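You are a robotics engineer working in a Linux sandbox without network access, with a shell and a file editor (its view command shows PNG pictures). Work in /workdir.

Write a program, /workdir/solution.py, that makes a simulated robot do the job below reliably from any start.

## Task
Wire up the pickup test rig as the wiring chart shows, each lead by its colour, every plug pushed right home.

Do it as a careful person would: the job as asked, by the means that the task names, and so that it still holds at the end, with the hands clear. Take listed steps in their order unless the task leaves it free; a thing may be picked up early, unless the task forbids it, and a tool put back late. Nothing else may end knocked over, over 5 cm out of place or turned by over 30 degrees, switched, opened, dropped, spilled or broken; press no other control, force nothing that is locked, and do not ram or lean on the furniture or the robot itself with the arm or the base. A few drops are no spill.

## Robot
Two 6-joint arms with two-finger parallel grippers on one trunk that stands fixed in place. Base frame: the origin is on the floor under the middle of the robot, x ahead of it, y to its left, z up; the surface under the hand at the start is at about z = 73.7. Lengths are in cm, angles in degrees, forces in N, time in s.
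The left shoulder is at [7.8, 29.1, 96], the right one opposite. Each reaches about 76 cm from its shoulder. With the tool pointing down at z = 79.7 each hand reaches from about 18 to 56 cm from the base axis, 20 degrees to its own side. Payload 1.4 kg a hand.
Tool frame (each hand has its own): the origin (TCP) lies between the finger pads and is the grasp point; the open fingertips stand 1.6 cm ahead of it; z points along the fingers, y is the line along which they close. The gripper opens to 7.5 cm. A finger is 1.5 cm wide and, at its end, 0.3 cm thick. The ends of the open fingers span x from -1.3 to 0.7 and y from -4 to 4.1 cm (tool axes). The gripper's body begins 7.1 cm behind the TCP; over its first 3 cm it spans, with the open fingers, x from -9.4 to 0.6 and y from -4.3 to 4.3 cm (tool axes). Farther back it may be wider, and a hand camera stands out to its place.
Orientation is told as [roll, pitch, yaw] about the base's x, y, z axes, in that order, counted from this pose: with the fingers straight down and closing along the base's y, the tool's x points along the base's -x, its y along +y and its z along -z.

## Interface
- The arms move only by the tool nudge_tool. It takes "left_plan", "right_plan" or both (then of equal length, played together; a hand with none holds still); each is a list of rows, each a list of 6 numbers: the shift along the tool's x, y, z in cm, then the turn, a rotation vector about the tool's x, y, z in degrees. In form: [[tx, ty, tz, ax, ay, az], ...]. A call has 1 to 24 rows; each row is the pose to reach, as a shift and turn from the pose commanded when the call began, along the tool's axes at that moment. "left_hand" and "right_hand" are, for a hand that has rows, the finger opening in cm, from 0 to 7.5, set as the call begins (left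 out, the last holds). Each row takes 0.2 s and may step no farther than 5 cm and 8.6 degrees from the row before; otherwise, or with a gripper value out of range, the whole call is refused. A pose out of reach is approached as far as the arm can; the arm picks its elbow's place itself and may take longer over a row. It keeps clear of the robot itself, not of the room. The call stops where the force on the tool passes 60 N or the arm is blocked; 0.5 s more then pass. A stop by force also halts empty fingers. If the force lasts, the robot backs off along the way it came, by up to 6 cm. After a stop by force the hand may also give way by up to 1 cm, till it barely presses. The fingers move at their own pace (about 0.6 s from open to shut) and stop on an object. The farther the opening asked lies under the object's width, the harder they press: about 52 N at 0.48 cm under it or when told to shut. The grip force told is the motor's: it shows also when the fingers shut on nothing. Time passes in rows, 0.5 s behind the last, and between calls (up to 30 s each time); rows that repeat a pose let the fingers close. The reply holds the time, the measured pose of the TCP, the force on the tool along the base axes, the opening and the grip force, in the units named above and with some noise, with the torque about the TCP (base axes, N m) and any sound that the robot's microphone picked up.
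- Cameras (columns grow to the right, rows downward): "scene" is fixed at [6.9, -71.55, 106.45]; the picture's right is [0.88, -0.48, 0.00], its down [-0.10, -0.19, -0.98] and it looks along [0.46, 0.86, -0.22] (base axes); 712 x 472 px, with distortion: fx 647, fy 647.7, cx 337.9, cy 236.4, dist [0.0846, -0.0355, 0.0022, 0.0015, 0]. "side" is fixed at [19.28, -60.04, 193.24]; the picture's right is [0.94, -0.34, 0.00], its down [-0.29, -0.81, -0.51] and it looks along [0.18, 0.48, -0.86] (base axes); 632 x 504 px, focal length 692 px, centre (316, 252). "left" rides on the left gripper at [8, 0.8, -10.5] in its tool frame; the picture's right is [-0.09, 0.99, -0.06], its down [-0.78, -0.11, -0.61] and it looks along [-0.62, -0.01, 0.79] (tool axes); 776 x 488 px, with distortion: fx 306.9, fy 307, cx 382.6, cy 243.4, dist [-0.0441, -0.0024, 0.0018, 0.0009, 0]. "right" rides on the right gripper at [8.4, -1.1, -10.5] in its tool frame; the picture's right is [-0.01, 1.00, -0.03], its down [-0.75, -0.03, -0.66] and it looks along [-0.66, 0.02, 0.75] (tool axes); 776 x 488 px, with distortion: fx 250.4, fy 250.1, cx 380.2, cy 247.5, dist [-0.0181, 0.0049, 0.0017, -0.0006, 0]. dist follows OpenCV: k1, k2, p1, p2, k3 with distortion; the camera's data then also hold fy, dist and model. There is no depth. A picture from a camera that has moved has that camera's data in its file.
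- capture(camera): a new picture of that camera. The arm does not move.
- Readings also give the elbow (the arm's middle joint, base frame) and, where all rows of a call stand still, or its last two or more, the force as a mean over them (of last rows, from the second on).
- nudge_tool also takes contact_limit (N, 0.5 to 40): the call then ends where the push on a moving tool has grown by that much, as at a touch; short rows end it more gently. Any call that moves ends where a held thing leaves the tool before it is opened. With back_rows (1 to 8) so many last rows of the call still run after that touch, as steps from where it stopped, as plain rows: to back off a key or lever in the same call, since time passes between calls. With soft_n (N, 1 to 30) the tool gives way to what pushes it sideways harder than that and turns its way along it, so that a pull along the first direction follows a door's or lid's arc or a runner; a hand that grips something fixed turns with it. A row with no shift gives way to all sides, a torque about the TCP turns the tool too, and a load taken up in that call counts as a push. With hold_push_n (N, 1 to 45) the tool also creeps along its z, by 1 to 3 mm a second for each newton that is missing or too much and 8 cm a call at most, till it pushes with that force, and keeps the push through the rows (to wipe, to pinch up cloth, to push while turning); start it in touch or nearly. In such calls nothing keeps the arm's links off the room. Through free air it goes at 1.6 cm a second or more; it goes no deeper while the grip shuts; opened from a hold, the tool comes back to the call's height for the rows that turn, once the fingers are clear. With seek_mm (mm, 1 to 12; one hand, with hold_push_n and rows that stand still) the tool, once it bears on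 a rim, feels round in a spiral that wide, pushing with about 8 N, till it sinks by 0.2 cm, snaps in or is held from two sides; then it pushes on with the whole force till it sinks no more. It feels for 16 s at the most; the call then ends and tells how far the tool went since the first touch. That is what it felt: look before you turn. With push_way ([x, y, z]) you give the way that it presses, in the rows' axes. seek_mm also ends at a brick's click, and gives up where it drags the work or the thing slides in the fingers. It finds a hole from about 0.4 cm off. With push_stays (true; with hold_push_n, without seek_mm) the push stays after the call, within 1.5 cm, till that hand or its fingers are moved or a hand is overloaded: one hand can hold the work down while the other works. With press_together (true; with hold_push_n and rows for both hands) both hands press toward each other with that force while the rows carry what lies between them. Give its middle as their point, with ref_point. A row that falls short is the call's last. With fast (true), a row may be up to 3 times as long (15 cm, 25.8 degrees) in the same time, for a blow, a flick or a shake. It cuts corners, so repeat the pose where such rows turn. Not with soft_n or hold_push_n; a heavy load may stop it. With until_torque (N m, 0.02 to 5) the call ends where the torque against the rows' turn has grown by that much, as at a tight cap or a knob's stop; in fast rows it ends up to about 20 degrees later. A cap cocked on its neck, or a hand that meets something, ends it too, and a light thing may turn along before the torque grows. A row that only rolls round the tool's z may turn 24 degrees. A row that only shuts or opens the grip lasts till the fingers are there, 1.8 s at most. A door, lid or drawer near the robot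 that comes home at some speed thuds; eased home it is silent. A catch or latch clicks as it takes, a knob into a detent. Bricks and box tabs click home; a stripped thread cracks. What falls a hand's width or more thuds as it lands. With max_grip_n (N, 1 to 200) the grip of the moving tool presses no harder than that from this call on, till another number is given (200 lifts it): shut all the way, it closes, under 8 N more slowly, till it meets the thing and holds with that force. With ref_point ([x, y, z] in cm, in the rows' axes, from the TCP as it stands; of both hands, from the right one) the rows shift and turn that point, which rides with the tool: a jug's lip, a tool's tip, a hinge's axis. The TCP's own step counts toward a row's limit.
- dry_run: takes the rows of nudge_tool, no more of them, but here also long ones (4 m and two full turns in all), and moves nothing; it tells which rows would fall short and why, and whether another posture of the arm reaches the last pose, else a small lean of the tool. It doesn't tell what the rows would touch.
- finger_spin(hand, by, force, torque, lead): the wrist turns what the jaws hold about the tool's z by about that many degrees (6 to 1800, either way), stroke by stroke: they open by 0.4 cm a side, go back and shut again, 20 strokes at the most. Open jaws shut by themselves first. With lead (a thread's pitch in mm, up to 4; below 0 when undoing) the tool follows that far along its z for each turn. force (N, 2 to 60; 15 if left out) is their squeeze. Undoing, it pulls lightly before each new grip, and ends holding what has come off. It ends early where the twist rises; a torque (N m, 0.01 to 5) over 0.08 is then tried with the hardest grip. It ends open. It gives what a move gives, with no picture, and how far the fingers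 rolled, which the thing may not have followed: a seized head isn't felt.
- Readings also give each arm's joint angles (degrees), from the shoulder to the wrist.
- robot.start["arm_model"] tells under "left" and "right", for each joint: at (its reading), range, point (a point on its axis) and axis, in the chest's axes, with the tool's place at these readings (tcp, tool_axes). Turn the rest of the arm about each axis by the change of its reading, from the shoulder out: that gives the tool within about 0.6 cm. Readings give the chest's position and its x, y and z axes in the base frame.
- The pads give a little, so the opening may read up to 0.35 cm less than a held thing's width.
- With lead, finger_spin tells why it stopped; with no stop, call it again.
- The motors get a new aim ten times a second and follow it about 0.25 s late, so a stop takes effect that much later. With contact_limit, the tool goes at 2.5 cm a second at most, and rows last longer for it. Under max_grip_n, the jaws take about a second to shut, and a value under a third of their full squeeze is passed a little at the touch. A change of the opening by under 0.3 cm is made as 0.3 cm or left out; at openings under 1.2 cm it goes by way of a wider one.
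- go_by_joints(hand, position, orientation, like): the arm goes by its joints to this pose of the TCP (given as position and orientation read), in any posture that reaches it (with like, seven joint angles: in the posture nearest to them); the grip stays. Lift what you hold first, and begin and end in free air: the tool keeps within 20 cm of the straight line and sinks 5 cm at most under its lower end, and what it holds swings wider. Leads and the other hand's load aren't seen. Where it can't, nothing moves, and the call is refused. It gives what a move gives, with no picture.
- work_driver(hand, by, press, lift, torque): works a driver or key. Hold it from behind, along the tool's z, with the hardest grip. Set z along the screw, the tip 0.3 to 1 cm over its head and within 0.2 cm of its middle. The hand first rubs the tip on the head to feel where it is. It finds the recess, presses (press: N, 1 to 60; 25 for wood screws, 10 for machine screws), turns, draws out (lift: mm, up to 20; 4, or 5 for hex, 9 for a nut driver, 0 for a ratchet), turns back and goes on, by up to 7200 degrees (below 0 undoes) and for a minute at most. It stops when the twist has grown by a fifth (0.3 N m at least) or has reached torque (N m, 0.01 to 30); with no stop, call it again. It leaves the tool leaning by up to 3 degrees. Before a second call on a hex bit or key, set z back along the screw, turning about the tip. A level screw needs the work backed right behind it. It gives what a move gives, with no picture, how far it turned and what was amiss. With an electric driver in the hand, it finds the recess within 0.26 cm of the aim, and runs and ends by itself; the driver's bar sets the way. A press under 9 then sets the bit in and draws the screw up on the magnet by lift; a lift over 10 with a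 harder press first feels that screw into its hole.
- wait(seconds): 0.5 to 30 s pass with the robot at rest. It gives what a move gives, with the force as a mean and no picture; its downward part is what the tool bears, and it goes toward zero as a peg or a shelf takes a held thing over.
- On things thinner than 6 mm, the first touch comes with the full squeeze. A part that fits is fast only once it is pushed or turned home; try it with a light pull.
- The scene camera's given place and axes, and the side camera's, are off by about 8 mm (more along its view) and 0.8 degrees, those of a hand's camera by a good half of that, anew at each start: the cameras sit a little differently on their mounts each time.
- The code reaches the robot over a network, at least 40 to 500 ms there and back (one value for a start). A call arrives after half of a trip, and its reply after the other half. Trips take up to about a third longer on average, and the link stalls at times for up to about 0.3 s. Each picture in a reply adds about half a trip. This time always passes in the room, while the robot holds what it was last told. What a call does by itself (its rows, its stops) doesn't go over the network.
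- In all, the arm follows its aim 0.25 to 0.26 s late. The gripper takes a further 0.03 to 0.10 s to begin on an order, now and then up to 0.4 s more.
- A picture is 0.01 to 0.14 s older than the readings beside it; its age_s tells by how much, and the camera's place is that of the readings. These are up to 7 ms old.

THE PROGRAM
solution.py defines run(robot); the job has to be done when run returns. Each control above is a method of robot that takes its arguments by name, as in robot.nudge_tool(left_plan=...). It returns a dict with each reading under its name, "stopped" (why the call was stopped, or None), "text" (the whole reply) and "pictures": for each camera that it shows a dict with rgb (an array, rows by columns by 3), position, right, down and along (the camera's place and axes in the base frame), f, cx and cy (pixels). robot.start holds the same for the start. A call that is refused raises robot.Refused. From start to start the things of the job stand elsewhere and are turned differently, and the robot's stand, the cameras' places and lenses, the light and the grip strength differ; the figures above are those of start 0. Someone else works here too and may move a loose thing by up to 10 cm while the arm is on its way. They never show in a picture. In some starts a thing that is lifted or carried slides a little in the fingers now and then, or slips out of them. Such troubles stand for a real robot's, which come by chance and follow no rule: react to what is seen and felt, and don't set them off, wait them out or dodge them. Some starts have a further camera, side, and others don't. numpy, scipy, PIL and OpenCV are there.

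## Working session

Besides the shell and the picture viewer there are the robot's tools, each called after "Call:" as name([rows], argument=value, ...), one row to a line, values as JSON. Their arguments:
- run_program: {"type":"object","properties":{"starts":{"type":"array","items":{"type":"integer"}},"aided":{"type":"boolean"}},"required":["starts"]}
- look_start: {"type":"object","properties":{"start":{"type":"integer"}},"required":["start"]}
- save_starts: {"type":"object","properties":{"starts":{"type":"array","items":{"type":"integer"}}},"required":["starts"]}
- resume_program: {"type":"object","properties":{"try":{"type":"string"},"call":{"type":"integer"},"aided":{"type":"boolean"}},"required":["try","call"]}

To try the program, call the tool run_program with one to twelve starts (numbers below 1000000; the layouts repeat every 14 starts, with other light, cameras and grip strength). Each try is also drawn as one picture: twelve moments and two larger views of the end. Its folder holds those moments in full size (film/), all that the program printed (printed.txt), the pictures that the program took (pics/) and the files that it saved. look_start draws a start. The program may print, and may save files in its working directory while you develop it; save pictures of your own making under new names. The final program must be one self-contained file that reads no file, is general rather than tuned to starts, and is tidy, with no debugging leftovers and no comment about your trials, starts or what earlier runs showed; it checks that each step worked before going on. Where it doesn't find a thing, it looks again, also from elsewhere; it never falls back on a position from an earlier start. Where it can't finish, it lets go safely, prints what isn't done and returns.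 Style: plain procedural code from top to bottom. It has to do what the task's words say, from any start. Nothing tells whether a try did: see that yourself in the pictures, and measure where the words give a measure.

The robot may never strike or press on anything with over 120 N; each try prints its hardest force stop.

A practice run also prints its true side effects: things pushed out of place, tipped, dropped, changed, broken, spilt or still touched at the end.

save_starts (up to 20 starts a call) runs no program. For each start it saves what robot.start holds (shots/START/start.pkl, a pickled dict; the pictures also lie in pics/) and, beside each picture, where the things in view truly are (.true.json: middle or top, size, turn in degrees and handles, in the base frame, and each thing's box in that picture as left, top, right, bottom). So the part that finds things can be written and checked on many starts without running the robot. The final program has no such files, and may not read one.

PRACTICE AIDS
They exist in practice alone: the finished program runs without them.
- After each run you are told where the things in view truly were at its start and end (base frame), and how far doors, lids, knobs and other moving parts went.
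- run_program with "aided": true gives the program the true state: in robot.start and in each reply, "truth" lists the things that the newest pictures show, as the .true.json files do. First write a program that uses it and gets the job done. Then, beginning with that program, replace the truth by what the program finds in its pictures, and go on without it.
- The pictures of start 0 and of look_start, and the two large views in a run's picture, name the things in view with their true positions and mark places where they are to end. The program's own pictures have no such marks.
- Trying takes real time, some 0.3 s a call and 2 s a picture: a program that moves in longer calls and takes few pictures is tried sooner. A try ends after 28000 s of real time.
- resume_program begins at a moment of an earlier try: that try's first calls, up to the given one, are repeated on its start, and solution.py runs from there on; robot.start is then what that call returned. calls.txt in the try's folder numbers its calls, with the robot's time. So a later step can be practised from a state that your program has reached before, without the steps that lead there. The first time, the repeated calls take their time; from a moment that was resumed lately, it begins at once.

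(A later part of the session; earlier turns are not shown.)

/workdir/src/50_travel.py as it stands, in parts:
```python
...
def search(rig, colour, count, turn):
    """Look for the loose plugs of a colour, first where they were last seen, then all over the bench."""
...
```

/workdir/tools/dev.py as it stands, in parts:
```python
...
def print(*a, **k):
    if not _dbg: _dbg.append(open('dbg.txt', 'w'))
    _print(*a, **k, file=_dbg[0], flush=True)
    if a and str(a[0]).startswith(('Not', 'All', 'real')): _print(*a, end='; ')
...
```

Call:
run_program(starts=[56,57,58,59,63,65,66,68,90], aided=true)

```text
start 56: the program ran to its end; ended at 1569 s after 977 calls; force stops 0; side effects: none; picture: runs/036_start56/film.png
truly, at the start (base frame, cm): red lead middle [31.8, 39.3, 74.1]; red jack plug middle [21.2, 38.0, 74.3], turned 90.0 degrees; red jack plug middle [22.9, 42.4, 74.2], turned 80.0 degrees; yellow lead middle [42.1, -24.2, 74.1]; yellow jack plug middle [33.6, -12.9, 74.2], turned 51.0 degrees; yellow jack plug middle [42.8, -10.6, 74.2], turned 9.0 degrees; green lead middle [45.6, -15.2, 74.0]; green jack plug middle [37.0, -1.5, 74.2], turned -117.0 degrees; green jack plug middle [36.6, 1.2, 74.2], turned 37.0 degrees; blue lead middle [37.9, 32.5, 74.6]; blue jack plug middle [29.9, 28.9, 74.4], turned 58.0 degrees; blue jack plug middle [25.0, 32.7, 74.4], turned 104.0 degrees; white lead middle [38.9, 13.9, 74.1]; white jack plug middle [28.0, 18.2, 74.4], turned 61.0 degrees; white jack plug middle [30.1, 21.8, 74.4], turned 60.0 degrees
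truly, at the end (base frame, cm): red lead middle [42.9, 19.8, 75.8]; red jack plug middle [51.4, 26.3, 77.8], turned -83.0 degrees; red jack plug middle [52.5, 14.4, 77.9], turned -84.0 degrees; yellow lead middle [40.3, 19.7, 75.4]; yellow jack plug middle [53.0, 9.7, 77.9], turned -84.0 degrees; yellow jack plug middle [50.8, 32.3, 77.9], turned -84.0 degrees; green lead middle [37.8, 16.7, 74.7]; green jack plug middle [50.2, 38.2, 77.8], turned 92.0 degrees; green jack plug middle [53.4, 5.0, 77.9], turned -84.0 degrees; blue lead middle [48.6, -5.2, 76.1]; blue jack plug middle [54.5, -0.8, 77.9], turned -82.0 degrees; blue jack plug middle [55.5, -10.8, 77.9], turned -84.0 degrees; white lead middle [50.1, -21.6, 77.0]; white jack plug middle [56.0, -16.2, 77.9], turned 96.0 degrees; white jack plug middle [57.0, -26.4, 77.9], turned -85.0 degrees; cream pickup box middle [28.1, 60.0, 75.4], turned -69.0 degrees
All ten plugs are home.; real 2432 s, cpu 71 s, calls 978;

start 57: the program ran to its end; ended at 1609 s after 1090 calls; force stops 0; side effects: none; picture: runs/036_start57/film.png
truly, at the start (base frame, cm): red lead middle [32.2, 42.1, 75.2]; red jack plug middle [22.5, 38.3, 75.2], turned 98.0 degrees; red jack plug middle [22.4, 42.7, 75.2], turned 100.0 degrees; yellow lead middle [24.5, -10.5, 75.0]; yellow jack plug middle [22.5, -0.7, 75.2], turned -65.0 degrees; yellow jack plug middle [27.4, 4.7, 75.2], turned 5.0 degrees; green lead middle [31.6, -24.5, 74.9]; green jack plug middle [22.7, -6.8, 75.2], turned -118.0 degrees; green jack plug middle [35.8, -8.9, 75.2], turned 1.0 degrees; blue lead middle [36.4, 29.2, 75.5]; blue jack plug middle [22.4, 28.6, 75.3], turned 86.0 degrees; blue jack plug middle [29.8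, 36.4, 75.3], turned 81.0 degrees; white lead middle [35.6, 25.7, 75.3]; white jack plug middle [25.7, 18.2, 75.3], turned 119.0 degrees; white jack plug middle [24.0, 24.5, 75.3], turned 106.0 degrees
truly, at the end (base frame, cm): red lead middle [40.8, 17.6, 76.6]; red jack plug middle [48.4, 11.1, 78.8], turned -93.0 degrees; red jack plug middle [49.1, 23.1, 78.8], turned -92.0 degrees; yellow lead middle [38.9, 17.9, 76.3]; yellow jack plug middle [48.1, 6.4, 78.8], turned -93.0 degrees; yellow jack plug middle [49.5, 29.0, 78.8], turned -93.0 degrees; green lead middle [43.1, 24.6, 76.7]; green jack plug middle [47.9, 1.7, 78.8], turned 86.0 degrees; green jack plug middle [49.7, 35.0, 78.8], turned 86.0 degrees; blue lead middle [40.6, -5.2, 76.6]; blue jack plug middle [47.4, -14.2, 78.8], turned 87.0 degrees; blue jack plug middle [48.0, -4.2, 78.8], turned 86.0 degrees; white lead middle [41.2, -20.7, 76.6]; white jack plug middle [46.5, -29.9, 78.8], turned 86.0 degrees; white jack plug middle [47.1, -19.6, 78.8], turned -93.0 degrees; cream pickup box middle [30.6, 59.3, 76.3], turned -53.0 degrees
All ten plugs are home.; real 2605 s, cpu 68 s, calls 1091;

start 58: the program ran to its end; ended at 1713 s after 1074 calls; force stops 0; side effects: none; picture: runs/036_start58/film.png
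truly, at the start (base frame, cm): red lead middle [39.2, 48.5, 75.4]; red jack plug middle [29.0, 43.9, 75.0], turned 96.0 degrees; red jack plug middle [30.0, 52.1, 75.0], turned 98.0 degrees; yellow lead middle [32.9, -3.3, 74.8]; yellow jack plug middle [20.7, 3.9, 75.0], turned 40.0 degrees; yellow jack plug middle [23.7, 6.5, 75.0], turned 45.0 degrees; green lead middle [27.9, -26.3, 74.9]; green jack plug middle [26.7, -12.6, 75.0], turned 43.0 degrees; green jack plug middle [26.1, -9.9, 75.0], turned -129.0 degrees; blue lead middle [31.0, 43.1, 75.0]; blue jack plug middle [18.4, 40.2, 75.2], turned 93.0 degrees; blue jack plug middle [21.2, 49.6, 75.2], turned 73.0 degrees; white lead middle [39.1, 23.9, 75.1]; white jack plug middle [28.0, 27.9, 75.2], turned 64.0 degrees; white jack plug middle [31.4, 33.0, 75.2], turned 41.0 degrees
truly, at the end (base frame, cm): red lead middle [43.7, 25.7, 76.9]; red jack plug middle [46.6, 21.7, 78.6], turned -84.0 degrees; red jack plug middle [45.7, 33.6, 78.7], turned -85.0 degrees; yellow lead middle [35.8, 27.2, 75.7]; yellow jack plug middle [46.8, 17.0, 78.7], turned -85.0 degrees; yellow jack plug middle [45.1, 39.6, 78.7], turned 85.0 degrees; green lead middle [35.8, 22.8, 75.7]; green jack plug middle [47.3, 12.3, 78.7], turned -85.0 degrees; green jack plug middle [44.7, 45.6, 78.6], turned 93.0 degrees; blue lead middle [39.2, 3.8, 76.7]; blue jack plug middle [49.1, -3.5, 78.7], turned -85.0 degrees; white lead middle [42.8, -12.3, 76.8]; white jack plug middle [50.3, -19.2, 78.7], turned 96.0 degrees; white jack plug middle [49.5, -8.9, 78.7], turned -85.0 degrees; cream pickup box middle [23.5, 65.7, 76.1], turned -84.0 degrees; teal pickup box middle [38.4, 68.8, 76.1], turned -67.0 degrees
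All ten plugs are home.; real 2596 s, cpu 65 s, calls 1075;

start 59: the program ran to its end; ended at 1859 s after 1115 calls; force stops 0; side effects: none; picture: runs/036_start59/film.png
truly, at the start (base frame, cm): red lead middle [34.2, 52.0, 74.2]; red jack plug middle [36.8, 43.0, 73.8], turned 168.0 degrees; red jack plug middle [27.1, 42.9, 73.8], turned 137.0 degrees; yellow lead middle [25.7, -12.1, 73.7]; yellow jack plug middle [28.3, 2.5, 73.8], turned 152.0 degrees; yellow jack plug middle [21.7, -5.1, 73.8], turned -39.0 degrees; green lead middle [32.3, -26.6, 73.6]; green jack plug middle [34.1, -6.7, 73.8], turned -33.0 degrees; green jack plug middle [40.8, -14.1, 73.8], turned -37.0 degrees; blue lead middle [32.6, 30.3, 74.4]; blue jack plug middle [19.8, 28.5, 74.0], turned 117.0 degrees; blue jack plug middle [26.1, 34.8, 74.0], turned 87.0 degrees; white lead middle [35.5, 16.2, 74.0]; white jack plug middle [20.6, 13.0, 74.0], turned 104.0 degrees; white jack plug middle [30.0, 19.6, 74.0], turned 91.0 degrees; cream pickup box middle [28.3, 59.9, 75.0], turned -87.0 degrees
truly, at the end (base frame, cm): red lead middle [40.6, 18.7, 75.3]; red jack plug middle [47.8, 25.4, 77.5], turned -87.0 degrees; red jack plug middle [48.3, 13.5, 77.5], turned -85.0 degrees; yellow lead middle [36.0, 19.5, 74.6]; yellow jack plug middle [47.5, 31.4, 77.5], turned 90.0 degrees; yellow jack plug middle [48.5, 8.8, 77.5], turned -86.0 degrees; green lead middle [36.5, 15.9, 74.6]; green jack plug middle [48.7, 4.1, 77.5], turned -87.0 degrees; green jack plug middle [47.2, 37.4, 77.5], turned -69.0 degrees; blue lead middle [42.2, -5.5, 76.0]; blue jack plug middle [49.4, -1.8, 77.5], turned -87.0 degrees; blue jack plug middle [49.9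, -11.8, 77.5], turned 90.0 degrees; white lead middle [47.0, -22.2, 76.1]; white jack plug middle [50.6, -27.5, 77.5], turned 92.0 degrees; white jack plug middle [50.1, -17.2, 77.5], turned -86.0 degrees; cream pickup box middle [28.3, 59.9, 75.0], turned -87.0 degrees
All ten plugs are home.; real 2646 s, cpu 66 s, calls 1116;

start 63: the program ran to its end; ended at 1428 s after 946 calls; force stops 0; side effects: none; picture: runs/036_start63/film.png
truly, at the start (base frame, cm): red lead middle [30.7, 39.1, 74.0]; red jack plug middle [20.5, 43.5, 73.8], turned 59.0 degrees; red jack plug middle [24.2, 43.4, 73.8], turned 86.0 degrees; yellow lead middle [26.0, -12.1, 73.8]; yellow jack plug middle [28.2, 1.8, 73.8], turned -17.0 degrees; yellow jack plug middle [32.1, 0.5, 73.8], turned -17.0 degrees; green lead middle [23.1, -23.6, 73.5]; green jack plug middle [24.9, -5.5, 73.8], turned -10.0 degrees; green jack plug middle [28.9, -6.2, 73.8], turned -10.0 degrees; blue lead middle [36.8, 30.5, 74.2]; blue jack plug middle [26.4, 26.6, 74.0], turned 96.0 degrees; blue jack plug middle [26.2, 34.1, 74.0], turned 43.0 degrees; white lead middle [38.6, 19.2, 74.3]; white jack plug middle [26.8, 12.8, 74.0], turned 104.0 degrees; white jack plug middle [29.7, 22.0, 74.0], turned -58.0 degrees; cream pickup box middle [29.9, 57.3, 75.1], turned -143.0 degrees
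truly, at the end (base frame, cm): red lead middle [42.5, 15.5, 75.5]; red jack plug middle [48.2, 22.8, 77.5], turned -92.0 degrees; red jack plug middle [47.7, 10.8, 77.4], turned -91.0 degrees; yellow lead middle [44.2, 23.9, 75.6]; yellow jack plug middle [47.5, 6.1, 77.5], turned -92.0 degrees; yellow jack plug middle [48.4, 28.8, 77.5], turned 86.0 degrees; green lead middle [35.4, 17.5, 74.7]; green jack plug middle [47.3, 1.4, 77.5], turned -91.0 degrees; green jack plug middle [48.6, 34.8, 77.5], turned 88.0 degrees; blue lead middle [40.8, -7.1, 75.2]; blue jack plug middle [47.6, -4.5, 77.5], turned -92.0 degrees; blue jack plug middle [47.2, -14.5, 77.5], turned 88.0 degrees; white lead middle [37.7, -22.1, 75.7]; white jack plug middle [47.0, -19.9, 77.5], turned -91.0 degrees; white jack plug middle [46.6, -30.2, 77.5], turned -41.0 degrees; cream pickup box middle [29.9, 57.3, 75.1], turned -143.0 degrees
All ten plugs are home.; real 2206 s, cpu 62 s, calls 947;

start 65: the program ran to its end; ended at 1628 s after 1008 calls; force stops 0; side effects: none; picture: runs/036_start65/film.png
truly, at the start (base frame, cm): red lead middle [29.1, 52.5, 74.3]; red jack plug middle [27.4, 44.5, 73.9], turned 146.0 degrees; red jack plug middle [19.9, 45.1, 73.9], turned 155.0 degrees; yellow lead middle [41.1, -16.2, 73.6]; yellow jack plug middle [30.7, -6.7, 73.9], turned 38.0 degrees; yellow jack plug middle [33.9, -4.3, 73.9], turned 38.0 degrees; green lead middle [22.4, -9.5, 73.8]; green jack plug middle [25.9, 9.1, 73.9], turned -179.0 degrees; green jack plug middle [24.8, 4.9, 73.9], turned -64.0 degrees; blue lead middle [32.3, 31.5, 74.1]; blue jack plug middle [20.6, 30.9, 74.0], turned 86.0 degrees; blue jack plug middle [22.5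, 38.9, 74.0], turned 51.0 degrees; white lead middle [38.8, 29.5, 74.1]; white jack plug middle [27.0, 25.9, 74.0], turned 100.0 degrees; white jack plug middle [27.7, 31.9, 74.0], turned 93.0 degrees; cream pickup box middle [26.9, 64.8, 75.0], turned -37.0 degrees
truly, at the end (base frame, cm): red lead middle [39.7, 21.7, 75.6]; red jack plug middle [47.0, 16.7, 77.5], turned -90.0 degrees; red jack plug middle [47.0, 28.7, 77.5], turned -89.0 degrees; yellow lead middle [39.9, 25.4, 75.8]; yellow jack plug middle [47.0, 12.0, 77.5], turned -90.0 degrees; yellow jack plug middle [47.0, 34.7, 77.5], turned -86.0 degrees; green lead middle [34.2, 23.5, 74.6]; green jack plug middle [47.0, 7.3, 77.5], turned 85.0 degrees; green jack plug middle [47.0, 40.6, 77.5], turned -88.0 degrees; blue lead middle [43.6, -5.4, 76.7]; blue jack plug middle [47.5, -8.6, 77.5], turned 90.0 degrees; blue jack plug middle [47.5, 1.4, 77.5], turned 90.0 degrees; white lead middle [40.8, -16.6, 76.1]; white jack plug middle [47.5, -14.0, 77.5], turned -90.0 degrees; white jack plug middle [47.5, -24.3, 77.5], turned -75.0 degrees; cream pickup box middle [26.9, 64.8, 75.0], turned -37.0 degrees
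All ten plugs are home.; real 2471 s, cpu 77 s, calls 1009;

start 66: the program ran to its end; ended at 1244 s after 945 calls; force stops 0; side effects: none; picture: runs/036_start66/film.png
truly, at the start (base frame, cm): red lead middle [40.5, 18.2, 73.8]; red jack plug middle [30.6, 16.1, 73.9], turned 91.0 degrees; red jack plug middle [30.6, 20.1, 73.9], turned 92.0 degrees; yellow lead middle [29.5, -26.8, 73.7]; yellow jack plug middle [32.8, -13.2, 73.9], turned -22.0 degrees; yellow jack plug middle [36.5, -14.7, 73.9], turned -22.0 degrees; green lead middle [26.4, -48.6, 73.4]; green jack plug middle [27.8, -31.1, 74.0], turned -106.0 degrees; green jack plug middle [31.8, -31.0, 73.9], turned 173.0 degrees; blue lead middle [47.9, 25.4, 74.0]; blue jack plug middle [46.1, 25.3, 74.1], turned 19.0 degrees; blue jack plug middle [34.6, 33.6, 74.1], turned 41.0 degrees; white lead middle [50.7, 7.3, 74.7]; white jack plug middle [39.6, 13.4, 74.1], turned -124.0 degrees; white jack plug middle [41.8, 10.1, 74.1], turned 77.0 degrees
truly, at the end (base frame, cm): red lead middle [46.0, 6.6, 75.6]; red jack plug middle [53.4, -0.4, 77.6], turned -118.0 degrees; red jack plug middle [54.3, 11.5, 77.6], turned 83.0 degrees; yellow lead middle [42.4, 3.8, 74.8]; yellow jack plug middle [54.8, 17.5, 77.6], turned -94.0 degrees; yellow jack plug middle [53.1, -5.1, 77.6], turned -94.0 degrees; green lead middle [39.6, 4.3, 74.7]; green jack plug middle [55.3, 23.5, 77.6], turned -94.0 degrees; green jack plug middle [52.7, -9.8, 77.6], turned -94.0 degrees; blue lead middle [49.7, -17.1, 76.2]; blue jack plug middle [52.0, -25.7, 77.6], turned 85.0 degrees; blue jack plug middle [52.8, -15.7, 77.6], turned -94.0 degrees; white lead middle [43.2,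 -32.9, 75.3]; white jack plug middle [50.8, -41.4, 77.6], turned -95.0 degrees; white jack plug middle [51.6, -31.1, 77.6], turned 85.0 degrees; cream pickup box middle [38.1, 48.4, 75.2], turned -64.0 degrees
All ten plugs are home.; real 2033 s, cpu 65 s, calls 946;

start 68: the program ran to its end; ended at 1645 s after 1104 calls; force stops 0; side effects: none; picture: runs/036_start68/film.png
truly, at the start (base frame, cm): red lead middle [34.0, 45.1, 75.3]; red jack plug middle [24.6, 43.9, 75.2], turned 81.0 degrees; red jack plug middle [23.7, 46.1, 75.2], turned 94.0 degrees; yellow lead middle [38.6, -16.0, 75.1]; yellow jack plug middle [36.6, -6.8, 75.2], turned 1.0 degrees; yellow jack plug middle [35.4, 0.1, 75.2], turned -18.0 degrees; green lead middle [29.2, -13.8, 75.1]; green jack plug middle [24.9, -3.0, 75.2], turned 72.0 degrees; green jack plug middle [28.0, 4.5, 75.2], turned -23.0 degrees; blue lead middle [31.7, 37.3, 75.5]; blue jack plug middle [19.3, 34.2, 75.3], turned 125.0 degrees; blue jack plug middle [25.7, 38.3, 75.3], turned -160.0 degrees; white lead middle [36.1, 24.1, 75.1]; white jack plug middle [24.5, 24.8, 75.3], turned 82.0 degrees; white jack plug middle [25.9, 30.6, 75.3], turned 59.0 degrees; cream pickup box middle [26.4, 61.3, 76.3], turned -78.0 degrees
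truly, at the end (base frame, cm): red lead middle [41.5, 21.6, 76.8]; red jack plug middle [48.4, 29.0, 78.8], turned -84.0 degrees; red jack plug middle [49.6, 17.1, 78.8], turned -83.0 degrees; yellow lead middle [37.0, 21.3, 76.1]; yellow jack plug middle [47.7, 35.0, 78.8], turned -82.0 degrees; yellow jack plug middle [50.0, 12.4, 78.8], turned -83.0 degrees; green lead middle [34.6, 19.5, 75.7]; green jack plug middle [47.1, 40.9, 78.8], turned 86.0 degrees; green jack plug middle [50.5, 7.7, 78.8], turned -83.0 degrees; blue lead middle [42.6, -1.2, 77.0]; blue jack plug middle [51.7, 1.9, 78.8], turned -84.0 degrees; blue jack plug middle [52.8, -8.0, 78.8], turned 88.0 degrees; white lead middle [48.2, -16.6, 76.7]; white jack plug middle [54.3, -23.6, 78.8], turned 95.0 degrees; white jack plug middle [53.4, -13.4, 78.8], turned -84.0 degrees; cream pickup box middle [26.4, 61.3, 76.3], turned -78.0 degrees
All ten plugs are home.; real 2557 s, cpu 68 s, calls 1105;

start 90: the program ran to its end; ended at 2330 s after 1376 calls; force stops 0; side effects: none; picture: runs/036_start90/film.png
truly, at the start (base frame, cm): red lead middle [26.5, 44.9, 75.4]; red jack plug middle [15.7, 46.6, 75.6], turned 74.0 degrees; red jack plug middle [18.6, 48.9, 75.5], turned 84.0 degrees; yellow lead middle [31.3, -15.3, 75.4]; yellow jack plug middle [33.1, -0.9, 75.5], turned -11.0 degrees; yellow jack plug middle [34.0, -2.7, 75.5], turned -3.0 degrees; green lead middle [24.3, -7.7, 75.2]; green jack plug middle [16.5, 6.1, 75.5], turned 2.0 degrees; green jack plug middle [20.4, 12.0, 75.5], turned 41.0 degrees; blue lead middle [32.6, 34.9, 75.8]; blue jack plug middle [18.8, 35.8, 75.7], turned 81.0 degrees; blue jack plug middle [25.4, 39.2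, 75.7], turned 63.0 degrees; white lead middle [33.0, 26.1, 75.8]; white jack plug middle [22.7, 23.2, 75.7], turned 62.0 degrees; white jack plug middle [21.4, 32.5, 75.7], turned 74.0 degrees; cream pickup box middle [26.9, 63.7, 76.7], turned -97.0 degrees
truly, at the end (base frame, cm): red lead middle [39.7, 21.8, 77.6]; red jack plug middle [44.2, 16.9, 79.2], turned -91.0 degrees; red jack plug middle [44.4, 28.9, 79.2], turned -90.0 degrees; yellow lead middle [37.0, 17.2, 76.7]; yellow jack plug middle [44.5, 34.9, 79.2], turned -90.0 degrees; yellow jack plug middle [44.1, 12.2, 79.2], turned -91.0 degrees; green lead middle [31.1, 21.8, 76.1]; green jack plug middle [44.6, 40.9, 79.1], turned 84.0 degrees; green jack plug middle [44.0, 7.5, 79.2], turned -90.0 degrees; blue lead middle [35.8, -2.4, 77.4]; blue jack plug middle [44.4, 1.6, 79.2], turned -91.0 degrees; blue jack plug middle [44.3, -8.4, 79.2], turned -91.0 degrees; white lead middle [36.0, -17.3, 77.8]; white jack plug middle [44.0, -24.1, 79.2], turned -91.0 degrees; white jack plug middle [44.2, -13.8, 79.2], turned -91.0 degrees; cream pickup box middle [26.9, 63.7, 76.7], turned -97.0 degrees
All ten plugs are home.; real 3178 s, cpu 85 s, calls 1377;
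```

```bash
cd /workdir; python3 tools/steps.py -o 036 | cut -c1-230; grep -h "gap B" runs/036_start58/dbg.txt
```

```text
036_start56 24 steps SURVEY:
  y 2 #681 l(44,-9)t25r1>38,33,90 w0.59
036_start57 23 steps SURVEY:
  g 1 #811 l(33,3)t35r0>C w0.99 p11/10 s2.17 BACK p11/10 s2.14 BACK p11/10 s0.37 g0.98(1.2) h57,45,44 snap21 g-0.14(1.0)
036_start58 23 steps SURVEY:
036_start59 24 steps SURVEY:
  b 2 #393 r(30,24)t35r0>IN LOST
036_start63 24 steps SURVEY:
  r 2 #480 l(39,29)t35r0>NECK w0.98 p-4/-5 BACK p-4/-5 snap14 g-0.14(1.6)
  y 3 #703 l(39,27)t0r0>41,34,60 w1.12 NOTE held back [ 1.2 -8.6  2.5] [-2.15 -
  y 4 #725 settle l(39,29)t35r0>MIDDLE w0.98 p-0/-1 snap17 g-0.14(1.6)
036_start65 26 steps SURVEY:
  b 4 #365 NOTE pinned 4 l(43,2)t0r0>DRAG7,27,7,-30 w0.0
  b 5 #385 NOTE pinned 4 r(43,2)t0r1>DRAG9,28,11,-30 w0.0
  b 6 #400 NOTE pinned 4 l(44,1)t0r1>DRAG9,41,20,-90 w0.0
  b 7 #415 NOTE pinned 4 r(45,1)t0r1>DRAG7,28,3,-15 w0.15 LEFT
  b 8 #511 settle r(37,3)t35r0>IN w1.22 p0/0 snap13 g-0.1(1.2)
036_start66 23 steps SURVEY:
  y 0 #610 r(36,-15)t35r0>B w0.94 p-1/0 BACK p-1/0 snap6 g-0.1(1.6)
  g 2 #823 l(36,-1)t0r0>DRAG6,28,17,-60 w0.22
036_start68 21 steps SURVEY:
036_start90 27 steps SURVEY:
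  b 2 #389 r(26,30)t35r0>IN LOST
  r 1 #525 l(20,45)t15r0>35,22,-30 SHORT
  r 2 #535 settle l(21,44)t-15r1>38,28,-90 w0.97
  y 0 #766 l(33,-1)t0r1>33,12,45 w0.0
  g 2 #1114 NOPLAN r(16,7)t-28r1>DRAG20,33,-20,120 w0.22 NOTE held back [-3.5  0.3  3.8] [ 0.12 -
  g 3 #1239 settle l(21,-5)t-15r1>32,40,90 w0.97 UP
  gap B 0.02 [1.57 0.87] (26, 34) #688 TRUE [46.8, 17.0, 78.7] 6 91
  gap BRIDGE 0.26 [1.5 0.8] (28, 37) #1021 TRUE [44.3, 45.5, 78.7] 184 91
  gap BRIDGE -0.14 [1.5  0.74] (28, 37) #1037 TRUE [44.7, 45.6, 78.6] 183 91
  gap B 0.02 [1.57 0.85] (17, 34) #1060 TRUE [46.8, 17.0, 78.7] 5 90
  gap BRIDGE -0.14 [1.52 0.76] (29, 37) #1072 TRUE [44.7, 45.6, 78.6] 183 91
```

```bash
cd /workdir && grep -B14 "gap B 0.02.*#688" runs/036_start58/dbg.txt | cut -c1-150; cat > /tmp/g.py <<'E'
import re,glob,numpy as np,collections
R=collections.defaultdict(list)
for f in sorted(glob.glob('/workdir/runs/02[5-7]*/dbg.txt')+glob.glob('/workdir/runs/03[56]*/dbg.txt')):
    t=open(f).read();st=int(re.search(r'start(\d+)',f)[1])
    if "('check'" not in t: continue
    c=t.split("('check'")[-1];G={}
    for m in re.finditer(r'gap (.+?) (-?\d\.\d+) .*TRUE \[(.*?)\]',c): G[m[1]]=(float(m[2]),[float(x) for x in m[3].split(',')])
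    for s,(g,p) in G.items():
        first=t.split("('check'")[0];n=len(re.findall(r'gap %s -?\d'%s,first))
        R[st%14,s].append((st,g,p[0],n,np.median([v[0] for v in G.values()])))
A=[]
for k,v in R.items():
    mx=max(x[2] for x in v)
    for st,g,x,n,md in v:
        if len(v)>1: A.append((round(mx-x,1),g,n,g-md))
        if mx-x>0.15 or g>-0.01: print(k,st,g,'short %.1f'%(mx-x),'looks',n,'med',round(md,2))
A=np.array(A)
for d in (0,.1,.2):
    B=A[np.isclose(A[:,0],d)]
    if len(B): print(d,len(B),np.percentile(B[:,1],[0,10,50,90,100]).round(2),(B[:,2]==1).mean())
for n in (1,2): print(n,np.unique(A[A[:,2]==n][:,1],return_counts=True),A[A[:,2]==n][:,0].mean())
E
python3 /tmp/g.py
```

```text
  width 0.99
  pin #671 tip [-0.29  0.   -0.25] pitch -5.2 (1.75, 0.75) TRUE [42.5, 16.9, 78.5] -4 85
   tip [-2.66  0.3  -0.41] (18, 34) err [ 0.12  0.17 -0.02] #671 TRUE [42.5, 16.9, 78.5] -4 85
   tip [-2.71  0.26 -0.39] (23, 34) err [ 0.07  0.14 -0.  ] #671 TRUE [42.5, 16.9, 78.5] -4 85
   tip [-0.72 -0.13 -0.01] (21, 34) err [-0.04 -0.08 -0.02] #673 TRUE [44.6, 16.7, 78.7] 6 91
   tip [-0.59  0.02  0.07] (21, 34) err [ 0.   -0.03  0.01] #675 TRUE [44.7, 16.8, 78.7] 6 91
    push 0 reached 0.46 [0.46 0.11 0.06] [-1.   0.   0.2] 0.97 TRUE [45.7, 16.9, 78.7] 6 90
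    push 2 reached 0.76 [0.81 0.07 0.02] [-3.5  0.3  1. ] 0.97 TRUE [46.0, 16.9, 78.7] 4 90
    push 3 reached 0.86 [0.96 0.11 0.  ] [-5.8  0.5  1.8] 0.97 TRUE [46.0, 16.9, 78.7] 4 90
    push 6 reached 1.16 [1.36 0.13 0.1 ] [-7.8 -1.5  0.3] 0.97 TRUE [46.4, 16.9, 78.7] 4 90
    push 10 reached 1.23 [1.54 0.17 0.19] [-9.9  0.7 -1.2] 0.97 TRUE [46.5, 16.9, 78.7] 5 90
    push 14 reached 1.34 [1.76 0.22 0.27] [-13.1  -1.   -0.9] 0.97 TRUE [46.6, 17.0, 78.7] 5 90
    push 17 reached 1.55 [2.08 0.23 0.37] [-12.8  -0.9  -5.2] 0.97 TRUE [46.8, 17.0, 78.7] 6 91
  HEARD ['heard: snap']
  gap B 0.02 [1.57 0.87] (26, 34) #688 TRUE [46.8, 17.0, 78.7] 6 91
(4, 'IN') 60 0.02 short 0.1 looks 1 med -0.1
(6, 'MIDDLE') 34 0.02 short 0.1 looks 1 med -0.14
(12, 'INPUT') 68 0.02 short 0.1 looks 2 med -0.1
(12, 'BRIDGE') 26 0.02 short 0.1 looks 1 med -0.14
(13, 'MIDDLE') 69 0.02 short 0.1 looks 1 med -0.1
(10, 'IN') 52 0.06 short 0.1 looks 1 med -0.08
(10, 'C') 52 0.02 short 0.1 looks 1 med -0.08
(10, 'MIDDLE') 52 0.02 short 0.0 looks 1 med -0.08
(1, 'BRIDGE') 57 0.02 short 0.1 looks 1 med -0.12
(2, 'selector OUT') 58 0.02 short 0.0 looks 2 med -0.12
(2, 'B') 58 0.02 short 0.2 looks 1 med -0.12
(2, 'MIDDLE') 58 0.02 short 0.1 looks 2 med -0.12
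(5, 'MIDDLE') 47 0.02 short 0.2 looks 1 med -0.14
(9, 'selector OUT') 51 0.02 short 0.2 looks 2 med -0.14
(10, 'A') 52 0.02 short 0.1 looks 1 med -0.08
0 339 [-0.26 -0.18 -0.14 -0.1   0.02] 0.37168141592920356
0.1 36 [-0.22 -0.14 -0.02  0.02  0.06] 0.6666666666666666
0.2 3 [0.02 0.02 0.02 0.02 0.02] 0.6666666666666666
1 (array([-0.26, -0.22, -0.18, -0.14, -0.1 , -0.06, -0.02,  0.02,  0.06]), array([ 2, 12, 10, 68, 34,  7,  8, 10,  1])) 0.01842105263157895
2 (array([-0.26, -0.22, -0.18, -0.14, -0.1 , -0.06, -0.02,  0.02]), array([  4,  13,  11, 104,  57,  20,   8,   4])) 0.006334841628959277
```

```bash
cd /workdir && for p in "036_start68 INPUT" "036_start58 MIDDLE" "027_start51 selector.OUT" "036_start58 selector.OUT"; do set -- $p; echo "$p"; grep -m1 -B6 -E "gap $2 0.02" runs/$1/dbg.txt | cut -c1-150; done
```

```text
036_start68 INPUT
    push 18 reached 0.00 [2.42 0.14 0.43] [-25.4   0.7   1.8] 1.27 TRUE [53.5, -23.7, 78.8] 185 90
    push 21 reached 0.00 [2.58 0.2  0.52] [-18.1  -2.2   1. ] 1.27 TRUE [53.6, -23.7, 78.8] 185 90
    push 24 reached 0.00 [3.21 0.18 0.56] [-24.7   2.4   1.2] 1.27 TRUE [54.2, -23.7, 78.8] 187 90
  HEARD ['heard: snap']
    push 27 reached 0.00 [3.36 0.27 0.53] [-32.5  -2.8   7.1] 1.27 TRUE [54.3, -23.6, 78.8] 185 91
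    push 30 reached 0.00 [3.43 0.24 0.72] [-27.5  -3.1  -0.8] 1.27 TRUE [54.3, -23.6, 78.8] 185 91
  gap INPUT 0.02 [1.53 0.83] (29, 43) #277 TRUE [54.3, -23.6, 78.8] 185 91
036_start58 MIDDLE
  gap IN -0.1 [1.57 0.93] (24, 35) #1049 TRUE [49.1, -3.5, 78.7] 5 90
  gap selector OUT 0.02 [1.61 0.97] (24, 41) #1054 TRUE [48.2, 6.4, 78.7] 5 90
  gap C -0.14 [1.15 0.66] (18, 33) #1057 TRUE [47.3, 12.3, 78.7] 5 90
  gap B 0.02 [1.57 0.85] (17, 34) #1060 TRUE [46.8, 17.0, 78.7] 5 90
  gap A -0.06 [1.49 0.83] (21, 34) #1063 TRUE [46.6, 21.7, 78.6] 6 91
  gap NECK -0.14 [1.59 0.88] (28, 42) #1066 TRUE [45.7, 33.6, 78.7] 5 90
  gap MIDDLE 0.02 [1.56 0.86] (32, 40) #1069 TRUE [45.1, 39.6, 78.7] 175 90
027_start51 selector.OUT
    push 30 reached 0.00 [3.45 0.95 1.02] [-28.9   1.9   2.7] 1.3 TRUE [46.8, 1.3, 77.5] 1 91
    push 33 reached 0.00 [3.59 1.04 1.14] [-28.4   0.1  -0.3] 1.3 TRUE [46.9, 1.3, 77.5] 1 91
    push 36 reached 0.00 [3.67 1.11 1.19] [-31.5   1.1   1.7] 1.3 TRUE [46.9, 1.3, 77.5] 1 91
    push 39 reached 0.00 [3.88 1.2  1.3 ] [-32.    1.6  -3.1] 1.3 TRUE [47.1, 1.3, 77.5] 1 91
    push 42 reached 0.00 [4.12 1.26 1.28] [-36.    1.7  -0.6] 1.3 TRUE [47.3, 1.3, 77.5] 1 91
    push 44 reached 0.00 [4.15 1.31 1.33] [-37.7   1.7   2.6] 1.3 TRUE [47.3, 1.3, 77.5] 1 90
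  gap selector OUT 0.02 [1.51 0.88] (39, 40) #417 TRUE [47.3, 1.3, 77.5] 1 91
036_start58 selector.OUT
    push 18 reached 0.00 [2.78 0.25 0.77] [-16.9  -1.4  -1.2] 1.23 TRUE [47.6, 6.4, 78.6] 6 91
    push 21 reached 0.00 [3.12 0.29 0.88] [-17.2  -3.9  -2.1] 1.23 TRUE [47.9, 6.4, 78.6] 7 91
    push 24 reached 0.00 [3.41 0.31 0.84] [-22.4   1.6   0.1] 1.23 TRUE [48.1, 6.4, 78.6] 8 91
  HEARD ['heard: snap']
    push 27 reached 0.00 [3.53 0.37 0.98] [-24.4  -4.4   2.3] 1.23 TRUE [48.2, 6.4, 78.6] 8 91
    push 30 reached 0.00 [3.59 0.41 1.03] [-25.9  -1.2   0.2] 1.23 TRUE [48.2, 6.4, 78.6] 8 91
  gap selector OUT 0.02 [1.55 0.97] (40, 41) #362 TRUE [48.2, 6.4, 78.7] 7 91
```

```bash
cd /workdir && for f in runs/02[67]*/dbg.txt runs/03[56]*/dbg.txt; do echo -n "$(echo $f | sed 's/.*start//;s/.dbg.txt//'):$(grep -c 'HEARD.*snap' $f) "; done; echo; grep -m1 -B26 -A3 -E "gap selector OUT 0.02" runs/027_start51/dbg.txt | cut -c1-150; python3 tools/steps.py 027 035 036 | grep -o "snap[0-9]*" | sed 's/snap//' | sort -n | uniq -c | tr '\n' ' '
```

```text
28:9 32:10 34:10 38:9 39:10 41:10 42:10 43:10 44:10 47:10 49:10 50:10 51:9 52:10 106:10 56:6 60:10 61:10 62:10 67:10 69:10 74:10 75:10 76:10 56:10 57:10 58:10 59:10 63:10 65:10 66:10 68:10 90:10 
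   tip [-0.94 -0.23  0.1 ] (36, 40) err [-0.05 -0.04 -0.06] #374 TRUE [43.1, 1.1, 77.6] 0 90
   tip [-0.83  0.02 -0.03] (37, 40) err [-0.07 -0.04 -0.09] #376 TRUE [43.2, 1.4, 77.4] 0 90
    push 0 reached 0.72 [ 0.72 -0.01  0.03] [-0.9  0.8 -0.8] 1.3 TRUE [44.8, 1.4, 77.6] 0 90
    push 2 reached 1.44 [1.49 0.03 0.03] [-3.4  2.2 -0.3] 1.3 TRUE [45.5, 1.3, 77.5] 0 90
    push 3 reached 1.57 [ 1.66  0.14 -0.02] [-7.8  1.4  2.5] 1.3 TRUE [45.6, 1.4, 77.6] -1 89
    push 6 reached 1.69 [1.9  0.24 0.1 ] [-7.8  1.6  0.5] 1.3 TRUE [45.7, 1.4, 77.6] -1 89
    push 10 reached 2.30 [2.61 0.41 0.17] [-10.4   0.6  -0.6] 1.3 TRUE [46.3, 1.4, 77.5] 0 89
    push 12 reached 2.35 [2.71 0.46 0.21] [-13.6   1.5   0.2] 1.3 TRUE [46.3, 1.4, 77.6] 0 89
    push 15 reached 2.47 [2.93 0.59 0.27] [-19.2   2.1   3.4] 1.3 TRUE [46.4, 1.4, 77.6] 0 89
    push 17 reached 2.47 [3.   0.69 0.3 ] [-20.1   1.9   1.5] 1.3 TRUE [46.4, 1.4, 77.6] -1 89
    sway 0.35
  gap selector OUT 0.82 [1.5  0.86] (40, 40) #393 TRUE [46.4, 1.4, 77.5] 0 90
  hold (61, 20, 44)
   tip [ 0.63 -1.15  3.11] (39, 40) err [-0.    0.05 -0.21] #397 TRUE [46.4, 1.4, 77.5] 0 90
    push 0 reached 0.00 [ 2.32 -0.11  0.4 ] [-1.   0.1 -0.6] 1.3 TRUE [46.4, 1.3, 77.5] 1 90
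    push 15 reached 0.00 [2.81 0.55 0.73] [-20.3   1.8   2. ] 1.3 TRUE [46.5, 1.3, 77.5] 1 91
    push 18 reached 0.00 [2.86 0.63 0.77] [-20.9   1.5   1.2] 1.3 TRUE [46.5, 1.3, 77.5] 1 90
    push 21 reached 0.00 [2.97 0.74 0.83] [-24.4   2.7   4.1] 1.3 TRUE [46.5, 1.3, 77.5] 1 90
    push 24 reached 0.00 [3.04 0.79 0.89] [-25.6   2.1   1. ] 1.3 TRUE [46.5, 1.3, 77.5] 1 91
    push 27 reached 0.00 [3.21 0.89 1.02] [-24.    1.4   0.6] 1.3 TRUE [46.6, 1.3, 77.5] 1 91
    push 30 reached 0.00 [3.45 0.95 1.02] [-28.9   1.9   2.7] 1.3 TRUE [46.8, 1.3, 77.5] 1 91
    push 33 reached 0.00 [3.59 1.04 1.14] [-28.4   0.1  -0.3] 1.3 TRUE [46.9, 1.3, 77.5] 1 91
    push 36 reached 0.00 [3.67 1.11 1.19] [-31.5   1.1   1.7] 1.3 TRUE [46.9, 1.3, 77.5] 1 91
    push 39 reached 0.00 [3.88 1.2  1.3 ] [-32.    1.6  -3.1] 1.3 TRUE [47.1, 1.3, 77.5] 1 91
    push 42 reached 0.00 [4.12 1.26 1.28] [-36.    1.7  -0.6] 1.3 TRUE [47.3, 1.3, 77.5] 1 91
    push 44 reached 0.00 [4.15 1.31 1.33] [-37.7   1.7   2.6] 1.3 TRUE [47.3, 1.3, 77.5] 1 90
  gap selector OUT 0.02 [1.51 0.88] (39, 40) #417 TRUE [47.3, 1.3, 77.5] 1 91

== step ('blue', 2) #417 t 560.4 cpu 29
  seen blue [29.07 25.33 74.05] 102 s0.78 #420
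      4        4 6       1 8      19 10       5 12      12 13      18 14      20 15      13 16      28 17      16 18      28 21      31 24      34 27      26 30       5 33       1 39 
```

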